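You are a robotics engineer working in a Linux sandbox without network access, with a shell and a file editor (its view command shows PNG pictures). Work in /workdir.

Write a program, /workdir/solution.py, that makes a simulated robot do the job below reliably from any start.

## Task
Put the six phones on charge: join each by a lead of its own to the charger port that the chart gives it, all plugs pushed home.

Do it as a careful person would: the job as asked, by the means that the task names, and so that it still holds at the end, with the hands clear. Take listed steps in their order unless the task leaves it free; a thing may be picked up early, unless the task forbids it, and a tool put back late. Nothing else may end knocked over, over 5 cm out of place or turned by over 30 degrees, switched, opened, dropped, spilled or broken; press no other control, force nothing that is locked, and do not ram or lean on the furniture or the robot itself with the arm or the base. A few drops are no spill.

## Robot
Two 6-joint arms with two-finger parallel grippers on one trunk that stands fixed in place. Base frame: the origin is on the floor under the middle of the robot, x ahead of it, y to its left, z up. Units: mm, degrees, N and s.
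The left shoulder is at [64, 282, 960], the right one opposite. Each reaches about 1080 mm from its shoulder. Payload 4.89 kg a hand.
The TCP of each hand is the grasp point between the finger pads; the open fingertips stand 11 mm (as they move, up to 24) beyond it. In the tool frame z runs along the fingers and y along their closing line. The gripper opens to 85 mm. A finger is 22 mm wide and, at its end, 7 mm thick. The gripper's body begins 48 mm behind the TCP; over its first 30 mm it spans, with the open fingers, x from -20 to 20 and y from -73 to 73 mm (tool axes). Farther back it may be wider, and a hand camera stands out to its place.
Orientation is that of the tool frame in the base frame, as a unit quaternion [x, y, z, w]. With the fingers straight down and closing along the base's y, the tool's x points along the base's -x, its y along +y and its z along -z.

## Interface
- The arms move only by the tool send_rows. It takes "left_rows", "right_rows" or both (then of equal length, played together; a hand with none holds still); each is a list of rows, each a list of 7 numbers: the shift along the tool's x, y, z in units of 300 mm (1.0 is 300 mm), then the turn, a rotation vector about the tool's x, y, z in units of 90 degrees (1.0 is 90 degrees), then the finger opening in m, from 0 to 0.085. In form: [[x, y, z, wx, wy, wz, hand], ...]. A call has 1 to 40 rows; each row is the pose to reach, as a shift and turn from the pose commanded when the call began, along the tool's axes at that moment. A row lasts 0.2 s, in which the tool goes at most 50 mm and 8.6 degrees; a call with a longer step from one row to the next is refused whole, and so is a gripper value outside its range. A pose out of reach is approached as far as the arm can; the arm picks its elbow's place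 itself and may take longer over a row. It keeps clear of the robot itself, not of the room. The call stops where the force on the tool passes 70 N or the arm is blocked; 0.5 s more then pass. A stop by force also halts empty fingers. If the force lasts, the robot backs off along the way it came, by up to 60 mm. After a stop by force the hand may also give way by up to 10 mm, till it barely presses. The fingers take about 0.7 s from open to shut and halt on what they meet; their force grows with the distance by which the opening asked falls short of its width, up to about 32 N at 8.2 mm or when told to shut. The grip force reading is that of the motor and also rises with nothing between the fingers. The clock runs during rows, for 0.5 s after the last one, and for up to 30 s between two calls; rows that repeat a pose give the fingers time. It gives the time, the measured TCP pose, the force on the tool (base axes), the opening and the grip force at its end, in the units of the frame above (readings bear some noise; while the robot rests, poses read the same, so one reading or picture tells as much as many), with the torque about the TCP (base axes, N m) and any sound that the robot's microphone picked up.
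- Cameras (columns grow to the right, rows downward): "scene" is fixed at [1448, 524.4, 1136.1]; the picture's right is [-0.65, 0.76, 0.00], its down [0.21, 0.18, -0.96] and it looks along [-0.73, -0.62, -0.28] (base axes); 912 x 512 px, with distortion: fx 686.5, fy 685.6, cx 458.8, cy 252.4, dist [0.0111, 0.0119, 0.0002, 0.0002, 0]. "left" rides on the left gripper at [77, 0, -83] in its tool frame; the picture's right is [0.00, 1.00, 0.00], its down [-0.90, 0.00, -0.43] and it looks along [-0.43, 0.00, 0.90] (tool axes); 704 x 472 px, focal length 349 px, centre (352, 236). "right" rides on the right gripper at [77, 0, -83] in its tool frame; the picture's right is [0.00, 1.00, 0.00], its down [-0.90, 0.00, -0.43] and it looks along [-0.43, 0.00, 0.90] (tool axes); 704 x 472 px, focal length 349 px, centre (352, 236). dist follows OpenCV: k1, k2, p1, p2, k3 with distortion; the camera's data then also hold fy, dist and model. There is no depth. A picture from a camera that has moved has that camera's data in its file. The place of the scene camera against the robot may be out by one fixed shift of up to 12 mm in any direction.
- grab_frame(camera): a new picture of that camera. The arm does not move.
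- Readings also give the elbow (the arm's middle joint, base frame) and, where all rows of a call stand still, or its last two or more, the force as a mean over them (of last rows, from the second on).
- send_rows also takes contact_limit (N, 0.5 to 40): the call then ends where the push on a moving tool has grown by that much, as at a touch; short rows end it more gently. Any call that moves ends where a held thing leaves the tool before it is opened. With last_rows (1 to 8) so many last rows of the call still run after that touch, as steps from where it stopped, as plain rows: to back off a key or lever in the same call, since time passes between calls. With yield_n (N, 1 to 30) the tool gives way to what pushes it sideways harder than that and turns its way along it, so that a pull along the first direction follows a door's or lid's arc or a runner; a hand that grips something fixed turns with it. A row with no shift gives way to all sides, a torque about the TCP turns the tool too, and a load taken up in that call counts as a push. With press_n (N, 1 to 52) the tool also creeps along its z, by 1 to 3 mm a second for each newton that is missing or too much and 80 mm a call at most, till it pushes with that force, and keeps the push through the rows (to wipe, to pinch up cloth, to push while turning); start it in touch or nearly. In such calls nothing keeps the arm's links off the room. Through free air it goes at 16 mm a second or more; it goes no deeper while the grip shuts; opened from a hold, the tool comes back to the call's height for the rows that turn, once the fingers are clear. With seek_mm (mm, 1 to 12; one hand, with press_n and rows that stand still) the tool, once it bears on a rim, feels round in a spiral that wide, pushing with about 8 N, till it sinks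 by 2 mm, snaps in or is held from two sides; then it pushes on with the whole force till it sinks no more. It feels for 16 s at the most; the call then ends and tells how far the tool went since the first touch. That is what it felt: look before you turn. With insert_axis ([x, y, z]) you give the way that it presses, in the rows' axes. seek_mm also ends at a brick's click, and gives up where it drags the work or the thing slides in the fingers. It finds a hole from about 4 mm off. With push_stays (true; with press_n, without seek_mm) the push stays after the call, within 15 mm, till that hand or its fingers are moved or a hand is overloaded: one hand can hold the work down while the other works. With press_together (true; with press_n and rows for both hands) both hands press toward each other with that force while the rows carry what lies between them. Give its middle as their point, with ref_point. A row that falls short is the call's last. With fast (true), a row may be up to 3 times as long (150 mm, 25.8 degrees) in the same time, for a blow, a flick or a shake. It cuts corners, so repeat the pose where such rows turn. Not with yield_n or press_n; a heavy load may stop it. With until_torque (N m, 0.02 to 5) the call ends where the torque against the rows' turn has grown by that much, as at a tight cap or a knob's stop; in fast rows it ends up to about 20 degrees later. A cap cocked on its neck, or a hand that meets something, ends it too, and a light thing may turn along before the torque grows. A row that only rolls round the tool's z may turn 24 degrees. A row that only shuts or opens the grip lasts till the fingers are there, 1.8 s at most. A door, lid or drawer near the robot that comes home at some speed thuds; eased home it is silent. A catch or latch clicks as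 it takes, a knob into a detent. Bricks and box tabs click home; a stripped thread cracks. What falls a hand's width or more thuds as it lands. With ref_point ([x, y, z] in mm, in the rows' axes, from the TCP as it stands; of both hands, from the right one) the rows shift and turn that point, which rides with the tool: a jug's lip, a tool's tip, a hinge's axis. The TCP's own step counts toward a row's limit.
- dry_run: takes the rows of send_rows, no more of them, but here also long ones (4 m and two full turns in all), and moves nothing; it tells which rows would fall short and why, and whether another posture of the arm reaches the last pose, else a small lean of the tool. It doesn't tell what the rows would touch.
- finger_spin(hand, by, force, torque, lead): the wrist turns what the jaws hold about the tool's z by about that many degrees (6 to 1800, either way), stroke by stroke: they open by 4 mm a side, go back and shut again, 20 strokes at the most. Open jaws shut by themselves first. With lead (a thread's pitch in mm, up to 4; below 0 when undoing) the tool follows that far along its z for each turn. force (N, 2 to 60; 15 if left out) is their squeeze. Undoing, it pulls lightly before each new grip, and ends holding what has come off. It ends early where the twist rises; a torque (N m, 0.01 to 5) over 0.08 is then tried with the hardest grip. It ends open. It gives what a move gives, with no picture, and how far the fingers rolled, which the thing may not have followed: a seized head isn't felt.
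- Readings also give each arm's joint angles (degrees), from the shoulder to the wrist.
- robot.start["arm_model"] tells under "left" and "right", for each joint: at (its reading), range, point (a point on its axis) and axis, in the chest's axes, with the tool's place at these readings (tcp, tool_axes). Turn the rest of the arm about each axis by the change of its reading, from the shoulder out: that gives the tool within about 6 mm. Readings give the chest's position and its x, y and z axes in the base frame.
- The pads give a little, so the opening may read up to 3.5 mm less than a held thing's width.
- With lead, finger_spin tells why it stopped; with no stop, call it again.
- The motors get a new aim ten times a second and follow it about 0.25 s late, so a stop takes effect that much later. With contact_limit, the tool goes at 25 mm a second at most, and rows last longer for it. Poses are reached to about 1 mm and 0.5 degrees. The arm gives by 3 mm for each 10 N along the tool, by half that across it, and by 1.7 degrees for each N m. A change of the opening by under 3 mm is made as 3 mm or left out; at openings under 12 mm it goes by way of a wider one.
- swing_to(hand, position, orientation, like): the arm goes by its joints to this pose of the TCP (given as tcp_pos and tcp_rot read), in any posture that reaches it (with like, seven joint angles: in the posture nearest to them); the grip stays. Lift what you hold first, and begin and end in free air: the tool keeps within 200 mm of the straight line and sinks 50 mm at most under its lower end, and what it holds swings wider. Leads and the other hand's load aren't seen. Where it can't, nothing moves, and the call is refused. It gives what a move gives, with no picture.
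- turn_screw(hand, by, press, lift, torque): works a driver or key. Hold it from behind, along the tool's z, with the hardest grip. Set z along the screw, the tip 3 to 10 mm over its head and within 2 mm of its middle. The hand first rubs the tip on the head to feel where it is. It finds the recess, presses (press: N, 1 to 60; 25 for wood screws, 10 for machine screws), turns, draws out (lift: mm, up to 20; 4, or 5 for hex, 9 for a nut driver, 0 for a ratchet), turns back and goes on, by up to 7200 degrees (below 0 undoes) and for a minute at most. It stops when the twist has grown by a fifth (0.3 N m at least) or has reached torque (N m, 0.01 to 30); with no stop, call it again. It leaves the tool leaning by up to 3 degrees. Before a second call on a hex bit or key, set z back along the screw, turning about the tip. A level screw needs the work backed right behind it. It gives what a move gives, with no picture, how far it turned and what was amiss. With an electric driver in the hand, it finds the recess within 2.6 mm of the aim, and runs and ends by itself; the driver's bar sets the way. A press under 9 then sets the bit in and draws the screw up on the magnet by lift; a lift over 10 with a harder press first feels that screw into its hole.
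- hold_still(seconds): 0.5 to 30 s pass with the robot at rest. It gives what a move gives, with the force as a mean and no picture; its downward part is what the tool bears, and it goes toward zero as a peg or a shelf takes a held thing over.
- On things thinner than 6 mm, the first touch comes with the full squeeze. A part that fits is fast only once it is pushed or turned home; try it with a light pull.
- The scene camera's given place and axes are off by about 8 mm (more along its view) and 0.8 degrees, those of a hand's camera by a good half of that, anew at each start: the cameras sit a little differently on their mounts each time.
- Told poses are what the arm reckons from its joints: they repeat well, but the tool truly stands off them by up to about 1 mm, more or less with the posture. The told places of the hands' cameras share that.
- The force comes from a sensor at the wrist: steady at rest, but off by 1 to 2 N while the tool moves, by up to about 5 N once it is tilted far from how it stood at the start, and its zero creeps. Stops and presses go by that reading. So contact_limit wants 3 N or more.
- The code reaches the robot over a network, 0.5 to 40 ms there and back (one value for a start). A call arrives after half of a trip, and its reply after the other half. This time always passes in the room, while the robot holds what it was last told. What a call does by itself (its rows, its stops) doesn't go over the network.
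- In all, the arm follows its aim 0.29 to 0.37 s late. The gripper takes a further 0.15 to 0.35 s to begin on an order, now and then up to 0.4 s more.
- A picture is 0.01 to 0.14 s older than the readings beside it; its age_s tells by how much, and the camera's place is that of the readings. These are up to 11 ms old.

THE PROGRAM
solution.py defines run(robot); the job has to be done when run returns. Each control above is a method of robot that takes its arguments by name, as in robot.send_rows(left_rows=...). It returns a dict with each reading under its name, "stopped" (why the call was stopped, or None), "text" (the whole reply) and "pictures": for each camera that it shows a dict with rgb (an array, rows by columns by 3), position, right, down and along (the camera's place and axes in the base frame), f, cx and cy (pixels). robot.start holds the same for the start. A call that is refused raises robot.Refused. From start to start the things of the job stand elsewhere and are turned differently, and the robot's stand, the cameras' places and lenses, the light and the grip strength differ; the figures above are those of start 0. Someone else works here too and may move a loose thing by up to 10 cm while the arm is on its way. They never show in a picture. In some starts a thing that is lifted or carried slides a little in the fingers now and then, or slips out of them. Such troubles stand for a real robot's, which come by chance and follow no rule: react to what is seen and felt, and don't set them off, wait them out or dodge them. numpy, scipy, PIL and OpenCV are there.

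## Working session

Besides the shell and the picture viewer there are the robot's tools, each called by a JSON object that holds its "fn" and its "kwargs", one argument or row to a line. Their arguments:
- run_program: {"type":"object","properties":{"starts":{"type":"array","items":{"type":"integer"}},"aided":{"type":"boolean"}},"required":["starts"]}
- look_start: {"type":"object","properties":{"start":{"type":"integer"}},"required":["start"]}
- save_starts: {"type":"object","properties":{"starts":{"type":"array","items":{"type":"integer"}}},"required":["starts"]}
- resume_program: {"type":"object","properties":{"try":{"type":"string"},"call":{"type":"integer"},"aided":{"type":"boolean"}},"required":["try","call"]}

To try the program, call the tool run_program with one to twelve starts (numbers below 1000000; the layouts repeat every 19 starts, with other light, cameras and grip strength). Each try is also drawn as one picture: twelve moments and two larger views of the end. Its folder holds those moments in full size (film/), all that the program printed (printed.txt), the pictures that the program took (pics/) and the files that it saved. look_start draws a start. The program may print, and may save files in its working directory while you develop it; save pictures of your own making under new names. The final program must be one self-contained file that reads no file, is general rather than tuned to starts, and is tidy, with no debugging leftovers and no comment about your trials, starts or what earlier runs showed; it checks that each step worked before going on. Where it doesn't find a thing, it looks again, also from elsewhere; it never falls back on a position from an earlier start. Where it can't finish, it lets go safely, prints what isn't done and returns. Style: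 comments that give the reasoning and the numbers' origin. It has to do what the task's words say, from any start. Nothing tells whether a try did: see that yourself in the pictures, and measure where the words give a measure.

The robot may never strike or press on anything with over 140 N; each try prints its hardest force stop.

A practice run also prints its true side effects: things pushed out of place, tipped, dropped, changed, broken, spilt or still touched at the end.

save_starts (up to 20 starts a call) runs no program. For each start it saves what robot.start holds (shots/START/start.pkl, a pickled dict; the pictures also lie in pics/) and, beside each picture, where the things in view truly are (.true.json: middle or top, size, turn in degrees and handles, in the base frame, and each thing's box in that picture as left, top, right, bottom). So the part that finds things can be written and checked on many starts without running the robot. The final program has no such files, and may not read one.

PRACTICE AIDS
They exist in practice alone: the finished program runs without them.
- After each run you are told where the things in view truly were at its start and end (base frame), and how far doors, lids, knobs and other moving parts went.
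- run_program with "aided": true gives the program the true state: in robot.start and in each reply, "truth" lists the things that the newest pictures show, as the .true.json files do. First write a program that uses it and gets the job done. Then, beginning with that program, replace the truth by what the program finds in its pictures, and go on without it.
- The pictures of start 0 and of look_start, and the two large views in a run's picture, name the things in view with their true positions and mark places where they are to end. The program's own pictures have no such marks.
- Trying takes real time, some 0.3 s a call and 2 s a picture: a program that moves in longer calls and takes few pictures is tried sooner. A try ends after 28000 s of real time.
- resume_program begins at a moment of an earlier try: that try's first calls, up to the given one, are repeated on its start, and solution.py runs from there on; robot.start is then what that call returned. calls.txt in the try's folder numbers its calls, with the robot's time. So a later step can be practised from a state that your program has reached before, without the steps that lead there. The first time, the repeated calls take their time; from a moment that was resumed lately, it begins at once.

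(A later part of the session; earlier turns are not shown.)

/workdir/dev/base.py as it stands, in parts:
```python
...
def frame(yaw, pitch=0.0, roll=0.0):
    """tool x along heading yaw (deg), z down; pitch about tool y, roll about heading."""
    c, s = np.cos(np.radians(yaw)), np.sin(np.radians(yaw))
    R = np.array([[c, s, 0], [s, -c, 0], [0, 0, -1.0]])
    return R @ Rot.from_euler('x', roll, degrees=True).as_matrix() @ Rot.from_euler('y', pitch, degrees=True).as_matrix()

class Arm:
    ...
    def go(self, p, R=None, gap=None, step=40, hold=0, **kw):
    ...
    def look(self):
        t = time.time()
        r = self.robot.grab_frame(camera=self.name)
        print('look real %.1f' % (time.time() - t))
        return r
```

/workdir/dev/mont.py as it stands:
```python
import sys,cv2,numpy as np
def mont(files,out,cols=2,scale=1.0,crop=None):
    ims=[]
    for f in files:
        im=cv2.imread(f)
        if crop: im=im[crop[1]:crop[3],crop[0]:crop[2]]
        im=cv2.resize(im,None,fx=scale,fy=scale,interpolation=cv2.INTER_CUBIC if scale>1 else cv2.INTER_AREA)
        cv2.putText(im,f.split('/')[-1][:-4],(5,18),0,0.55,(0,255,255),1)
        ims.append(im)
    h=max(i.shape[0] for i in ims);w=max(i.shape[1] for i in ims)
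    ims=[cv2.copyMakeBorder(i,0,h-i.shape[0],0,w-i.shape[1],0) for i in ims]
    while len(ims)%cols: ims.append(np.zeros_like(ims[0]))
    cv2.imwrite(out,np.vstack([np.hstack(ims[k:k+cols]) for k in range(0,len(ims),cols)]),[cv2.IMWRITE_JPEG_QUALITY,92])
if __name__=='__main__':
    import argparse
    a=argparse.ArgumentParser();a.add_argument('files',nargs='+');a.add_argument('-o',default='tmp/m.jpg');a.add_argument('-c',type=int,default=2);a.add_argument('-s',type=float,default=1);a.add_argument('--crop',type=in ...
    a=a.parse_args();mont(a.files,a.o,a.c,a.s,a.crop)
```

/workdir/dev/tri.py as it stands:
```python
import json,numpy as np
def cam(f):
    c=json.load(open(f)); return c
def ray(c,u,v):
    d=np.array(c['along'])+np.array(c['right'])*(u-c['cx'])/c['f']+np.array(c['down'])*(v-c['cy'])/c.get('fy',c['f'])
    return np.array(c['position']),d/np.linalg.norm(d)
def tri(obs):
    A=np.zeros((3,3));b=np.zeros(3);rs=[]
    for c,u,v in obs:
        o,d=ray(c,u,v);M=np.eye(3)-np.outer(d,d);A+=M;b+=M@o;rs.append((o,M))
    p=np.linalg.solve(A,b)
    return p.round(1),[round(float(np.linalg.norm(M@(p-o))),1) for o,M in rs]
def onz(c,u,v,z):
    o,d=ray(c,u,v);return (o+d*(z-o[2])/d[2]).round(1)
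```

View /workdir/tmp/m.jpg

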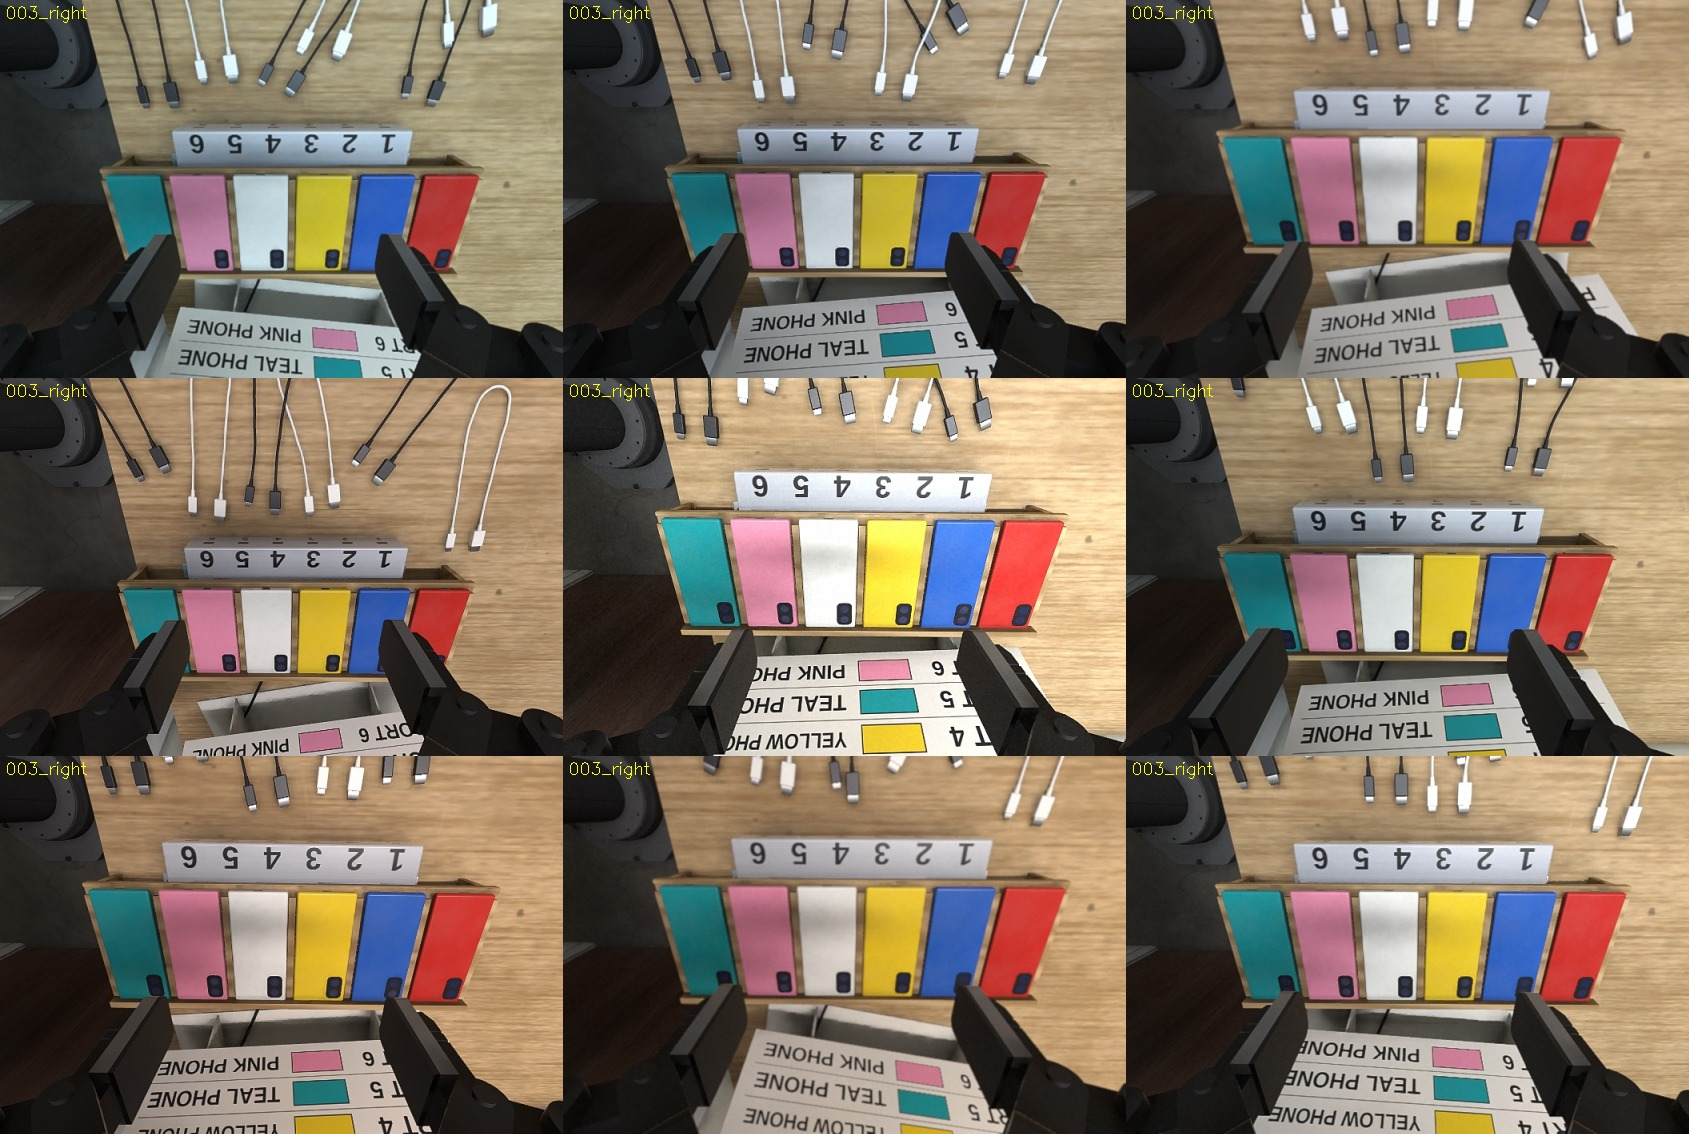

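```bash
cd /workdir
cat > dev/e3.py <<'EOF'
def run(robot):
    L, Rr = Arm(robot, 'left'), Arm(robot, 'right')
    Rr.go([720, -100, 950], frame(90))
    # calibration views
    for p, f in [([760, -80, 880], frame(90, -15)), ([700, -80, 880], frame(130, -10, 0)), ([800, -80, 880], frame(50, -10, 0)),
                 ([760, -60, 860], frame(90, -15, 25)), ([760, -60, 860], frame(90, -15, -25)), ([760, -100, 900], frame(90, 15)),
                 ([760, -60, 900], frame(0, 0)), ([760, -60, 900], frame(90, 0)), ([760, -20, 830], frame(90, -40))]:
        Rr.go(p, f, hold=1); Rr.look()
    Rr.go([748, -75, 805], frame(90, -48), hold=1); Rr.look()
    Rr.go([748, -45, 790], frame(90, -48), hold=1); Rr.look()
    Rr.go([650, -20, 830], frame(90))
    for g in (85, 40, 26, 16, 0):
        Rr.go([600, -50, 775], frame(90), gap=g, hold=4)
        Rr.look()
        Rr.go([600, -50, 745], step=1.5, contact_limit=4)
        r = robot.hold_still(seconds=0.5); print(r['right_tcp_pos'], r['right_force'])
        Rr.go([600, -50, 775])
EOF
cat dev/base.py dev/e3.py > solution.py
```

```text
(no output)
```

{"fn": "run_program", "kwargs": {
  "starts": [0]
}}

```text
start 0: the program ran to its end; ended at 60 s after 49 calls; force stops 0; side effects: none; picture: runs/004_start0/film.png
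truly, at the start (base frame, mm): white charging lead middle [959.0, 71.0, 743.0]; wide white plug middle [1016.0, -26.0, 744.0], turned -160.0 degrees; small white plug middle [985.0, -38.0, 743.0], turned -156.0 degrees; black charging lead middle [918.0, 75.0, 743.0]; wide black plug middle [933.0, -40.0, 744.0], turned -174.0 degrees; small black plug middle [888.0, -30.0, 743.0], turned 176.0 degrees; white charging lead middle [819.0, 74.0, 743.0]; wide white plug middle [851.0, -33.0, 744.0], turned -174.0 degrees; small white plug middle [817.0, -38.0, 743.0], turned -178.0 degrees; black charging lead middle [786.0, 133.0, 743.0]; wide black plug middle [790.0, 19.0, 745.0], turned 170.0 degrees; small black plug middle [754.0, 27.0, 743.0], turned 171.0 degrees; white charging lead middle [724.0, 67.0, 742.0]; wide white plug middle [737.0, -45.0, 744.0], turned 177.0 degrees; small white plug middle [699.0, -43.0, 743.0], turned 177.0 degrees; black charging lead middle [669.0, 177.0, 741.0]
truly, at the end (base frame, mm): white charging lead middle [959.0, 71.0, 743.0]; wide white plug middle [1016.0, -26.0, 744.0], turned -160.0 degrees; small white plug middle [985.0, -38.0, 743.0], turned -156.0 degrees; black charging lead middle [918.0, 75.0, 743.0]; wide black plug middle [933.0, -40.0, 744.0], turned -174.0 degrees; small black plug middle [888.0, -30.0, 743.0], turned 176.0 degrees; white charging lead middle [819.0, 74.0, 743.0]; wide white plug middle [851.0, -33.0, 744.0], turned -174.0 degrees; small white plug middle [817.0, -38.0, 743.0], turned -178.0 degrees; black charging lead middle [786.0, 133.0, 743.0]; wide black plug middle [790.0, 19.0, 745.0], turned 170.0 degrees; small black plug middle [754.0, 27.0, 743.0], turned 171.0 degrees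; white charging lead middle [724.0, 67.0, 742.0]; wide white plug middle [737.0, -45.0, 744.0], turned 177.0 degrees; small white plug middle [699.0, -43.0, 743.0], turned 177.0 degrees; black charging lead middle [669.0, 177.0, 741.0]
ck 31.2 real 1.7
look real 1.0
right go [600 -50 745] -> [622.9 -93.4 791.5] F [-0.2, 5.0, 1.7] gap 85.7 stopped in row 3 (right hand): the force on the tool changed by as much as was asked; the commanded pose now lies on the row's line, as far along as the tool got [] clock 32.2 real 0.8
[623.0, -93.2, 791.5] [1.0, 5.5, 2.5]
right go [600 -50 775] -> [600.2 -51.3 774.5] F [0.2, 0.0, 0.0] gap 85.1 None [] clock 34.4 real 0.9
right go [600 -50 775] -> [600.1 -51.  774.8] F [0.4, -0.4, 0.1] gap 39.5 None [] clock 36.5 real 1.4
look real 1.1
right go [600 -50 745] -> [600.3 -51.1 763.5] F [0.1, -0.2, 0.8] gap 39.5 stopped in row 10 (right hand): the force on the tool changed by as much as was asked; the commanded pose now lies on the row's line, as far along as the tool got [] clock 39.1 real 1.7
[600.3, -51.1, 763.5] [-0.5, 0.1, 0.3]
right go [600 -50 775] -> [599.4 -49.9 774.8] F [-0.1, -0.3, -0.3] gap 39.5 None [] clock 41.1 real 0.6
right go [600 -50 775] -> [599.5 -49.8 774.9] F [-0.1, -0.5, -0.2] gap 25.6 None [] clock 42.8 real 1.1
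look real 1.3
right go [600 -50 745] -> [599.4 -49.4 764.7] F [-0.9, -0.1, 1.0] gap 25.6 stopped in row 10 (right hand): the force on the tool changed by as much as was asked; the commanded pose now lies on the row's line, as far along as the tool got [] clock 45.3 real 1.9
[599.5, -49.5, 764.7] [-0.2, 0.0, 0.5]
right go [600 -50 775] -> [600.1 -50.5 775. ] F [0.1, -0.4, -0.2] gap 25.6 None [] clock 47.3 real 0.7
right go [600 -50 775] -> [600.1 -50.5 775. ] F [-0.2, -0.3, 0.2] gap 15.6 None [] clock 49.0 real 1.2
look real 1.1
right go [600 -50 745] -> [600.5 -50.6 765.1] F [-0.8, 0.0, 1.7] gap 15.6 stopped in row 10 (right hand): the force on the tool changed by as much as was asked; the commanded pose now lies on the row's line, as far along as the tool got [] clock 51.5 real 1.9
[600.5, -50.6, 765.1] [-0.7, 0.3, 0.7]
right go [600 -50 775] -> [599.8 -49.9 774.7] F [-0.5, 0.0, 0.1] gap 15.6 None [] clock 53.5 real 0.7
right go [600 -50 775] -> [599.7 -49.9 774.8] F [0.0, 0.3, -0.2] gap 0.0 None [] clock 55.2 real 1.3
look real 1.0
right go [600 -50 745] -> [599.7 -49.8 764.7] F [0.4, -0.1, 1.1] gap 0.0 stopped in row 10 (right hand): the force on the tool changed by as much as was asked; the commanded pose now lies on the row's line, as far along as the tool got [] clock 57.7 real 1.6
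[599.7, -49.8, 764.7] [0.0, 0.0, 0.2]
right go [600 -50 775] -> [599.5 -49.9 774.8] F [0.4, -0.2, 0.0] gap 0.0 None [] clock 59.6 real 0.7
```

```bash
cd /workdir; grep -v "^look" runs/004_start0/printed.txt | cut -c1-220 | head -18; ls runs/004_start0/pics | grep png | tr '\n' ' '
```

```text
right go [ 720 -100  950] -> [ 719.8 -100.   949.9] F [0.2, -0.6, 0.3] gap 85.1 None [] clock 3.2 real 1.9
right go [760 -80 880] -> [759.1 -79.6 880. ] F [-0.3, -0.2, 0.8] gap 85.1 None [] clock 4.7 real 0.8
right go [700 -80 880] -> [699.9 -80.3 879.8] F [0.6, 0.3, 0.1] gap 85.1 None [] clock 6.8 real 1.9
right go [800 -80 880] -> [799.6 -80.  880.3] F [-0.2, -0.5, -0.2] gap 85.1 None [] clock 9.8 real 2.6
right go [760 -60 860] -> [757.3 -61.1 859.4] F [-1.5, -0.2, -0.6] gap 85.1 None [] clock 12.3 real 1.8
right go [760 -60 860] -> [759.1 -60.  859.7] F [-0.3, 0.6, 1.2] gap 85.1 None [] clock 14.6 real 1.3
right go [ 760 -100  900] -> [ 759.9 -100.   900.4] F [0.2, 0.1, -1.2] gap 85.1 None [] clock 16.6 real 1.5
right go [760 -60 900] -> [759.8 -69.4 899.8] F [-0.1, -0.7, -0.1] gap 85.1 None [] clock 19.3 real 1.5
right go [760 -60 900] -> [760.5 -70.  900.3] F [0.1, 0.1, 0.2] gap 85.1 None [] clock 22.7 real 2.1
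right go [760 -20 830] -> [748.1 -28.1 831.6] F [-0.7, 0.8, 1.7] gap 85.1 None [] clock 24.6 real 1.5
right go [748 -75 805] -> [757.6 -82.8 803.9] F [-1.2, 1.1, 1.8] gap 85.1 None [] clock 25.9 real 1.0
right go [748 -45 790] -> [747.2 -52.9 792.1] F [-1.3, 2.2, 5.4] gap 85.7 None [] clock 27.1 real 0.9
right go [650 -20 830] -> [645.3 -66.7 825.8] F [-0.1, -0.1, -0.6] gap 85.1 None [] clock 29.1 real 1.5
right go [600 -50 775] -> [622.9 -93.4 791.1] F [28.2, 48.5, 39.1] gap 86.5 None [] clock 31.2 real 1.7
right go [600 -50 745] -> [622.9 -93.4 791.5] F [-0.2, 5.0, 1.7] gap 85.7 stopped in row 3 (right hand): the force on the tool changed by as much as was asked; the commanded pose now lies on the row's line, as far along 
[623.0, -93.2, 791.5] [1.0, 5.5, 2.5]
right go [600 -50 775] -> [600.2 -51.3 774.5] F [0.2, 0.0, 0.0] gap 85.1 None [] clock 34.4 real 0.9
right go [600 -50 775] -> [600.1 -51.  774.8] F [0.4, -0.4, 0.1] gap 39.5 None [] clock 36.5 real 1.4
000_left.png 000_right.png 000_scene.png 003_right.png 006_right.png 008_right.png 011_right.png 013_right.png 015_right.png 018_right.png 020_right.png 023_right.png 025_right.png 027_right.png 031_right.png 037_right.png 043_right.png 049_right.png 055_right.png 
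```

```bash
cd /workdir && cd runs/004_start0/pics; python3 /workdir/dev/mont.py 023_right.png 025_right.png 027_right.png 049_right.png -o /workdir/tmp/m.jpg; cat 027_right.json
```

```text
{"position": [706.9, 52.8, 795.8], "right": [0.9354, 0.3509, 0.0442], "down": [0.0744, -0.3171, 0.9455], "along": [0.3457, -0.8811, -0.3227], "f": 348.8, "cx": 352.0, "cy": 236.0, "age_s": 0.045}
```

View /workdir/tmp/m.jpg

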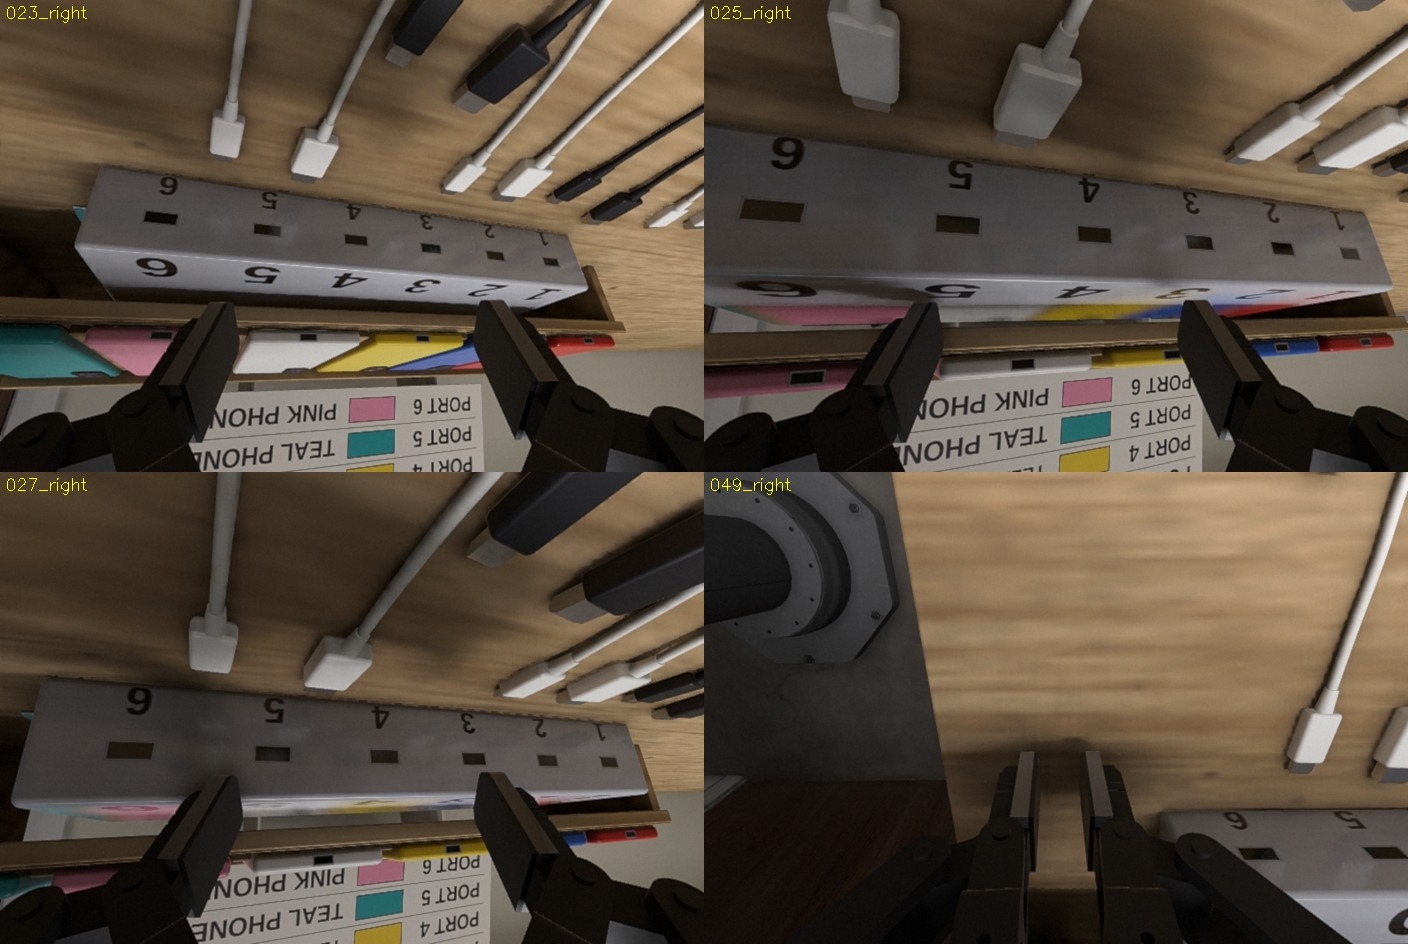

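```bash
cd /workdir && cat > dev/ba.py <<'EOF'
import json,numpy as np,cv2,sys,time,glob
from scipy.optimize import least_squares
from scipy.spatial.transform import Rotation as Rot
def load(f):
    c=json.load(open(f+'.json'));c['rgb']=cv2.imread(f+'.png')[...,::-1].copy()
    c['R']=np.array([c['right'],c['down'],c['along']]).T;u,_,vt=np.linalg.svd(c['R']);c['R']=u@vt;c['p']=np.array(c['position']);return c
def matches(cs):
    sift=cv2.SIFT_create(1500,contrastThreshold=0.015);fs=[]
    for c in cs:
        g=cv2.cvtColor(c['rgb'],cv2.COLOR_RGB2GRAY);m=np.full(g.shape,255,'u1')
        cv2.fillPoly(m,[np.array([[0,400],[140,370],[195,285],[255,285],[255,472],[0,472]]),np.array([[704,400],[564,370],[509,285],[455,285],[455,472],[704,472]])],0)
        k,d=sift.detectAndCompute(g,m);fs.append((np.array([x.pt for x in k]),d))
    out=[]
    for i in range(len(cs)):
        for j in range(i):
            ms=cv2.BFMatcher().knnMatch(fs[i][1],fs[j][1],k=2)
            for a,b in ms:
                if a.distance<0.75*b.distance: out.append([i,j,*fs[i][0][a.queryIdx],*fs[j][0][a.trainIdx]])
    return np.array(out)
def rays(cs,idx,uv,x):
    f=348.8*(1+x[6]);n=(uv-[352+x[8],236+x[9]])/f;n=n*(1+x[7]*(n**2).sum(1,keepdims=True))
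    d=np.c_[n,np.ones(len(n))]@Rot.from_rotvec(x[3:6]).as_matrix().T;d/=np.linalg.norm(d,axis=1,keepdims=True)
    R=np.array([c['R'] for c in cs])[idx];p=np.array([c['p'] for c in cs])[idx]
    return p+R@x[:3],np.einsum('nij,nj->ni',R,d)
def res(x,cs,M):
    o1,d1=rays(cs,M[:,0].astype(int),M[:,2:4],x);o2,d2=rays(cs,M[:,1].astype(int),M[:,4:6],x)
    b=o2-o1;n1=np.cross(b,d1);n2=np.cross(b,d2)
    e=(n1*d2).sum(1);return 348.8*e/np.sqrt((n1**2).sum(1)+(n2**2).sum(1))
if __name__=='__main__':
    cs=[load(f[:-4]) for f in sys.argv[1:]]
    t=time.time();M=matches(cs);print(len(M),time.time()-t)
    for free in ([0,1,2,3,4,5],[0,1,2,3,4,5,6],[0,1,2,3,4,5,6,7],[0,1,2,3,4,5,6,7,8,9]):
        x=np.zeros(10);x[8:]=-0.5
        def full(y): z=x.copy();z[free]=y;return z
        y=x[free]
        for thr in (12,4,1.5):
            K=M[abs(res(full(y),cs,M))<thr]
            s=least_squares(lambda y:res(full(y),cs,K),y,loss='soft_l1',f_scale=0.3,x_scale=np.array([1,1,1,.003,.003,.003,.003,.01,1,1])[free]);y=s.x
        z=full(y);print(len(K),'t',z[:3].round(2),'r',np.degrees(z[3:6]).round(3),'f,k,c',z[6:].round(4),'med',np.median(abs(s.fun)).round(3))
EOF
python3 dev/ba.py runs/004_start0/pics/0{03,06,08,11,13,15,18,20,23}_right.png; python3 dev/ba.py runs/002_start0/pics/0{02,04,07,09,11,13,16,19,26}_right.png
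```

```text
4221 0.898756742477417
1949 t [-1.33 -0.52 -6.22] r [0.52  0.019 0.578] f,k,c [ 0.   0.  -0.5 -0.5] med 0.275
1946 t [-1.28 -0.41 -5.37] r [0.543 0.005 0.585] f,k,c [-0.0047  0.     -0.5    -0.5   ] med 0.263
1946 t [-1.26 -0.38 -5.09] r [ 0.551 -0.001  0.59 ] f,k,c [-0.0055  0.0014 -0.5    -0.5   ] med 0.265
1948 t [-1.18 -0.32 -5.31] r [0.493 0.047 0.588] f,k,c [-0.0046  0.0008 -0.0584 -0.0303] med 0.264
1813 0.6788346767425537
564 t [-1.36 -0.69 -6.71] r [0.465 0.033 0.528] f,k,c [ 0.   0.  -0.5 -0.5] med 0.248
564 t [-1.34 -0.78 -6.52] r [0.438 0.019 0.534] f,k,c [-0.0015  0.     -0.5    -0.5   ] med 0.243
563 t [-1.35 -0.77 -6.52] r [0.435 0.025 0.529] f,k,c [-0.0017 -0.001  -0.5    -0.5   ] med 0.244
565 t [-1.2  -0.68 -6.26] r [0.27  0.116 0.583] f,k,c [-3.400e-03 -7.000e-04  5.425e-01  1.020e+00] med 0.23
```

```bash
cd /workdir
cat > dev/tri2.py <<'EOF'
import sys;sys.path.insert(0,'/workdir/dev')
from ba import *
X0=np.array([-1.3,-.6,-6.4,*np.radians([.5,.02,.56]),0,0,-.5,-.5])
def cal(c,x=X0):
    c=dict(c);c['p']=c['p']+c['R']@x[:3];c['R']=c['R']@Rot.from_rotvec(x[3:6]).as_matrix();return c
def ortho(c,o,u,v,w,h,s):
    U,V=np.meshgrid(np.arange(w*s)/s,np.arange(h*s)/s);P=(np.array(o)+U[...,None]*np.array(u)+V[...,None]*np.array(v)-c['p'])@c['R']
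    return cv2.remap(c['rgb'],(P[...,0]/P[...,2]*348.8+351.5).astype('f4'),(P[...,1]/P[...,2]*348.8+235.5).astype('f4'),cv2.INTER_CUBIC)
def tri(obs):
    A=np.zeros((3,3));b=np.zeros(3);rs=[]
    for c,u,v in obs:
        d=c['R']@[(u-351.5)/348.8,(v-235.5)/348.8,1];d/=np.linalg.norm(d);o=c['p'];M=np.eye(3)-np.outer(d,d);A+=M;b+=M@o;rs.append((o,M))
    p=np.linalg.solve(A,b)
    return p.round(1),[round(float(np.linalg.norm(M@(p-o))),1) for o,M in rs]
EOF
python3 - <<'EOF'
import sys;sys.path.insert(0,'dev')
from tri2 import *
C=lambda n:cal(load(f'runs/002_start0/pics/{n:03d}_right'))
D=lambda n:cal(load(f'runs/004_start0/pics/{n:03d}_right'))
print('port6',tri([(C(7),265,188),(C(9),251,278),(C(11),15,282),(C(13),46,140),(C(21),235,284)]))
print('port5',tri([(C(7),361,188),(C(9),364,277),(C(11),128,281),(C(13),148,139),(C(19),324,336)]))
print('port4',tri([(C(7),457,187),(C(9),477,276),(C(11),241,281),(C(13),251,138),(C(19),441,335)]))
print('port2',tri([(C(7),651,185),(C(11),469,279),(C(13),455,136),(C(19),676,333)]))
print('port1',tri([(C(11),583,278),(C(13),558,135),(C(4),612,170)]))
print('pink',tri([(C(7),276,312),(C(9),267,408),(C(13),62,276),(C(4),234,270),(D(25),103,377)]))
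print('white',tri([(C(7),425,311),(C(9),435,407),(C(4),366,269),(D(25),319,364)]))
print('teal',tri([(C(7),128,313),(C(21),61,425),(C(4),101,271)]))
print('yellow',tri([(C(7),573,309),(C(11),387,410),(C(13),386,273),(D(25),468,355)]))
print('blue',tri([(C(4),631,268),(C(13),548,270),(D(25),577,347)]))
print('charger corner6 top',tri([(C(7),201,215),(C(19),113,372),(C(4),186,182),(C(2),234,87),(C(16),45,41),(C(21),164,306)]))
print('charger corner1 top',tri([(C(11),668,314),(C(13),636,156),(C(4),677,179),(C(2),580,85),(C(16),572,38)]))
print('white back cam',tri([(C(2),380,277),(C(4),390,421),(C(16),281,341),(C(7),425,390)]))
print('white front corners',tri([(C(2),323,149),(C(4),310,274),(C(16),167,126)]),tri([(C(2),401,149),(C(4),424,273),(C(16),296,125)]))
print('white back corners',tri([(C(2),397,295),(C(4),408,440),(C(16),308,372)]))
print('wide plug', tri([(C(7),394,93),(C(9),406,178),(C(19),360,232),(C(21),357,201),(C(4),337,108)]))
a=[ortho(c,[660,-84.5,790],[1,0,0],[0,0,-1],130,50,6) for c in (C(9),D(25))]+[ortho(c,[660,-132,822],[1,0,0],[0,0,-1],130,35,6) for c in (C(9),D(25))]
b=[ortho(C(19),[685,-70,747],[1,0,0],[0,1,0],65,60,6),ortho(C(19),[740,-5,747],[1,0,0],[0,1,0],65,60,6)]
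cv2.imwrite('tmp/m.jpg',np.vstack(a+[np.hstack(b)])[...,::-1])
EOF
```

```text
port6 (array([674.7, -77.4, 767.5]), [0.2, 0.3, 0.1, 0.2, 0.0])
port5 (array([722.5, -77.6, 767.5]), [0.5, 0.3, 0.0, 0.2, 0.3])
port4 (array([770.6, -77.8, 767.4]), [0.4, 0.4, 0.4, 0.2, 0.3])
port2 (array([867. , -78. , 767.5]), [0.3, 0.1, 0.1, 0.4])
port1 (array([915. , -77.5, 768. ]), [0.2, 0.5, 0.4])
pink (array([ 677.4, -125.7,  810.1]), [0.4, 0.4, 0.5, 0.6, 0.2])
white (array([ 755.6, -125. ,  810.6]), [0.6, 0.6, 0.2, 0.2])
teal (array([ 599.4, -125.3,  810.7]), [0.4, 0.8, 1.2])
yellow (array([ 833.5, -125.8,  810.7]), [0.3, 0.5, 0.4, 0.4])
blue (array([ 911.5, -125.4,  810.8]), [0.7, 0.1, 0.7])
charger corner6 top (array([646.6, -78.8, 784.1]), [0.3, 0.4, 0.2, 0.8, 0.2, 0.6])
charger corner1 top (array([944.1, -79.6, 783.4]), [0.2, 0.5, 0.7, 0.6, 0.2])
white back cam (array([ 774.6, -251.8,  814.4]), [0.2, 0.2, 0.3, 0.2])
white front corners (array([ 723.1, -126.5,  813.3]), [0.7, 0.6, 0.1]) (array([ 789.5, -126.9,  812.3]), [0.7, 0.3, 0.4])
white back corners (array([ 790.5, -272.9,  815.1]), [1.9, 1.5, 0.3])
wide plug (array([737.8, -40.5, 745.7]), [0.3, 0.2, 0.2, 0.3, 0.1])
```

View /workdir/tmp/m.jpg

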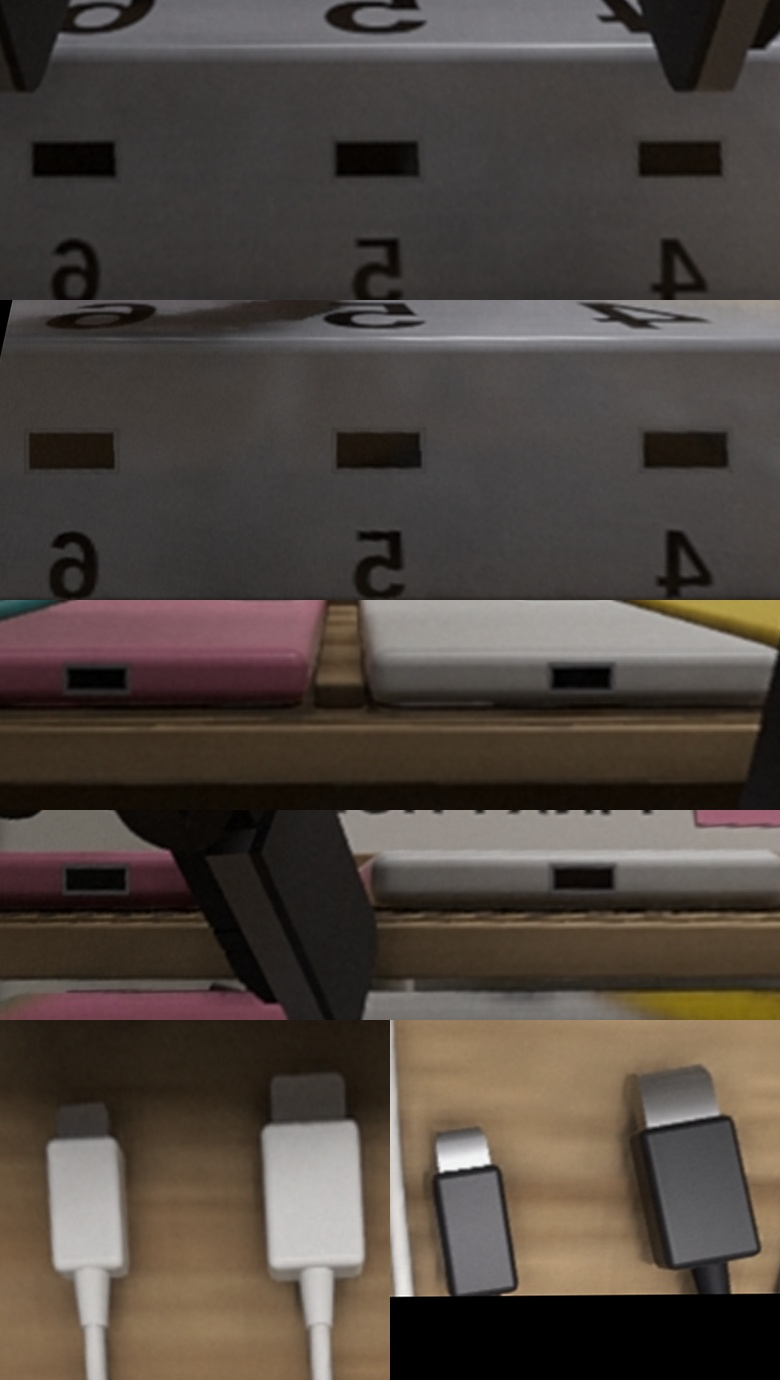

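```bash
cd /workdir
cat > dev/base.py <<'EOF'
import numpy as np, cv2, time, sys
from scipy.spatial.transform import Rotation as Rot
np.set_printoptions(suppress=True, precision=2, linewidth=200)
LOG = open('log.txt', 'w', buffering=1)
def log(*a): print(*a, file=LOG)

def frame(yaw, pitch=0.0, roll=0.0):
    """tool x along heading yaw (deg), z down; pitch about tool y, roll about heading."""
    c, s = np.cos(np.radians(yaw)), np.sin(np.radians(yaw))
    R = np.array([[c, s, 0], [s, -c, 0], [0, 0, -1.0]])
    return R @ Rot.from_euler('x', roll, degrees=True).as_matrix() @ Rot.from_euler('y', pitch, degrees=True).as_matrix()

class Arm:
    def __init__(self, robot, name):
        self.robot, self.name = robot, name
        self.take(robot.start)
        self.gap = min(0.085, robot.start[name + '_finger_gap'] / 1000)
    def take(self, r):
        self.r = r
        self.p = np.array(r[self.name + '_tcp_pos'], float)
        self.R = Rot.from_quat(r[self.name + '_tcp_rot']).as_matrix()
        self.F = np.array(r[self.name + '_force'])
    def send(self, rows, tag='', **kw):
        r = self.robot.send_rows(**{self.name + '_rows': rows}, **kw)
        self.take(r)
        extra = [l for l in r['text'].split('\n') if not l.startswith(('left', 'right_', 'chest', 'clock', 'right joints'))]
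        log(self.name[0], tag, '->', self.p, 'F', self.F, 'T', r[self.name + '_ft_torque'], 'gap', r[self.name + '_finger_gap'], r[self.name + '_grasp_force'], 't', r['clock'], (r['stopped'] or '')[:50], [e[:200] for e in extra if not e.startswith('stopped')] or '')
        return r
    def rel(self, d, dR=np.eye(3), step=40, turn=8, hold=0, tag='', **kw):
        dp = self.R.T @ np.array(d, float)
        dr = Rot.from_matrix(dR).as_rotvec(degrees=True)
        n = int(max(1, np.ceil(np.linalg.norm(dp) / step), np.ceil(np.linalg.norm(dr) / turn)))
        rows = [list(dp * k / n / 300) + list(dr * k / n / 90) + [self.gap] for k in range(1, n + 1)]
        return self.send(rows + [rows[-1]] * hold, tag or 'rel %s' % np.array(d), **kw)
    def go(self, p, R=None, gap=None, fine=False, **kw):
        if gap is not None: self.gap = gap / 1000
        R = self.R if R is None else R
        r = self.rel(np.array(p) - self.p, self.R.T @ R, tag='go %s' % np.array(p, float), **kw)
        if fine:
            for _ in range(2):
                if np.linalg.norm(np.array(p) - self.p) < 0.3: break
                r = self.rel(np.array(p) - self.p, self.R.T @ R, tag='  fine')
        return r
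    def grip(self, gap):
        self.gap = gap / 1000
        return self.rel([0, 0, 0], tag='grip %g' % gap)
    def look(self):
        r = self.robot.grab_frame(camera=self.name)
        for t in r.get('truth', []):
            if 'plug' in t['name'] and np.linalg.norm(np.array(t['centre']) - self.p) < 45: log('   truth', t['name'], t['centre'], t['yaw'], t['tilt'], t['foot_top_z'])
        return r
EOF
cat > dev/e4.py <<'EOF'
def run(robot):
    L, A = Arm(robot, 'left'), Arm(robot, 'right')
    A.go([737, -38, 850], frame(87), gap=28)
    A.go([737.4, -37.5, 780], frame(87), fine=True); A.look()
    A.go([737.4, -37.5, 765.5], frame(87), fine=True); A.look()
    A.grip(0); A.rel([0, 0, 0], hold=2); A.look()
    A.go([722.5, -40, 800], frame(90)); A.look()
    # plug axis was 21.5 below the TCP, tip 24 ahead
    P = np.array([722.5, -77.6 + 24, 767.5 + 21.5])
    A.go(P + [0, 4, 0], frame(90), fine=True); A.look()
    for k in range(14):
        A.rel([0, -1.5, 0], hold=2)
        if abs(A.F[1]) > 30: break
    A.look()
    for k in range(14):
        A.rel([0, 1.5, 0], hold=2)
    A.look()
    for off in ([1, 0, 0], [2, 0, 0], [-1, 0, 0], [-2, 0, 0], [0, 0, 1], [0, 0, 2], [0, 0, -1], [0, 0, -2]):
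        log('OFFSET', off)
        A.go(P + [0, 4, 0] + off, frame(90), fine=True)
        A.rel([0, -10, 0], step=1, contact_limit=10)
        A.look()
        A.rel([0, 10, 0], step=5)
EOF
cat dev/base.py dev/e4.py > solution.py
```

```text
(no output)
```

{"fn": "run_program", "kwargs": {
  "starts": [0],
  "aided": true
}}

```text
start 0: the program ran to its end; ended at 99 s after 90 calls; force stops 0; side effects: ch lead4 a is still touched; picture: runs/005_start0/film.png
truly, at the start (base frame, mm): white charging lead middle [959.0, 71.0, 743.0]; wide white plug middle [1016.0, -26.0, 744.0], turned -160.0 degrees; small white plug middle [985.0, -38.0, 743.0], turned -156.0 degrees; black charging lead middle [918.0, 75.0, 743.0]; wide black plug middle [933.0, -40.0, 744.0], turned -174.0 degrees; small black plug middle [888.0, -30.0, 743.0], turned 176.0 degrees; white charging lead middle [819.0, 74.0, 743.0]; wide white plug middle [851.0, -33.0, 744.0], turned -174.0 degrees; small white plug middle [817.0, -38.0, 743.0], turned -178.0 degrees; black charging lead middle [786.0, 133.0, 743.0]; wide black plug middle [790.0, 19.0, 745.0], turned 170.0 degrees; small black plug middle [754.0, 27.0, 743.0], turned 171.0 degrees; white charging lead middle [724.0, 67.0, 742.0]; wide white plug middle [737.0, -45.0, 744.0], turned 177.0 degrees; small white plug middle [699.0, -43.0, 743.0], turned 177.0 degrees; black charging lead middle [669.0, 177.0, 741.0]
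truly, at the end (base frame, mm): white charging lead middle [959.0, 71.0, 743.0]; wide white plug middle [1016.0, -26.0, 744.0], turned -160.0 degrees; small white plug middle [985.0, -38.0, 743.0], turned -156.0 degrees; black charging lead middle [918.0, 75.0, 743.0]; wide black plug middle [933.0, -40.0, 744.0], turned -174.0 degrees; small black plug middle [888.0, -30.0, 743.0], turned 176.0 degrees; white charging lead middle [819.0, 74.0, 743.0]; wide white plug middle [851.0, -33.0, 744.0], turned -174.0 degrees; small white plug middle [817.0, -38.0, 743.0], turned -178.0 degrees; black charging lead middle [786.0, 133.0, 743.0]; wide black plug middle [790.0, 19.0, 745.0], turned 170.0 degrees; small black plug middle [754.0, 27.0, 743.0], turned 172.0 degrees; white charging lead middle [723.0, 59.0, 746.0]; wide white plug middle [723.0, -57.0, 764.0], turned 180.0 degrees; small white plug middle [699.0, -43.0, 743.0], turned -179.0 degrees; black charging lead middle [669.0, 177.0, 741.0]
```

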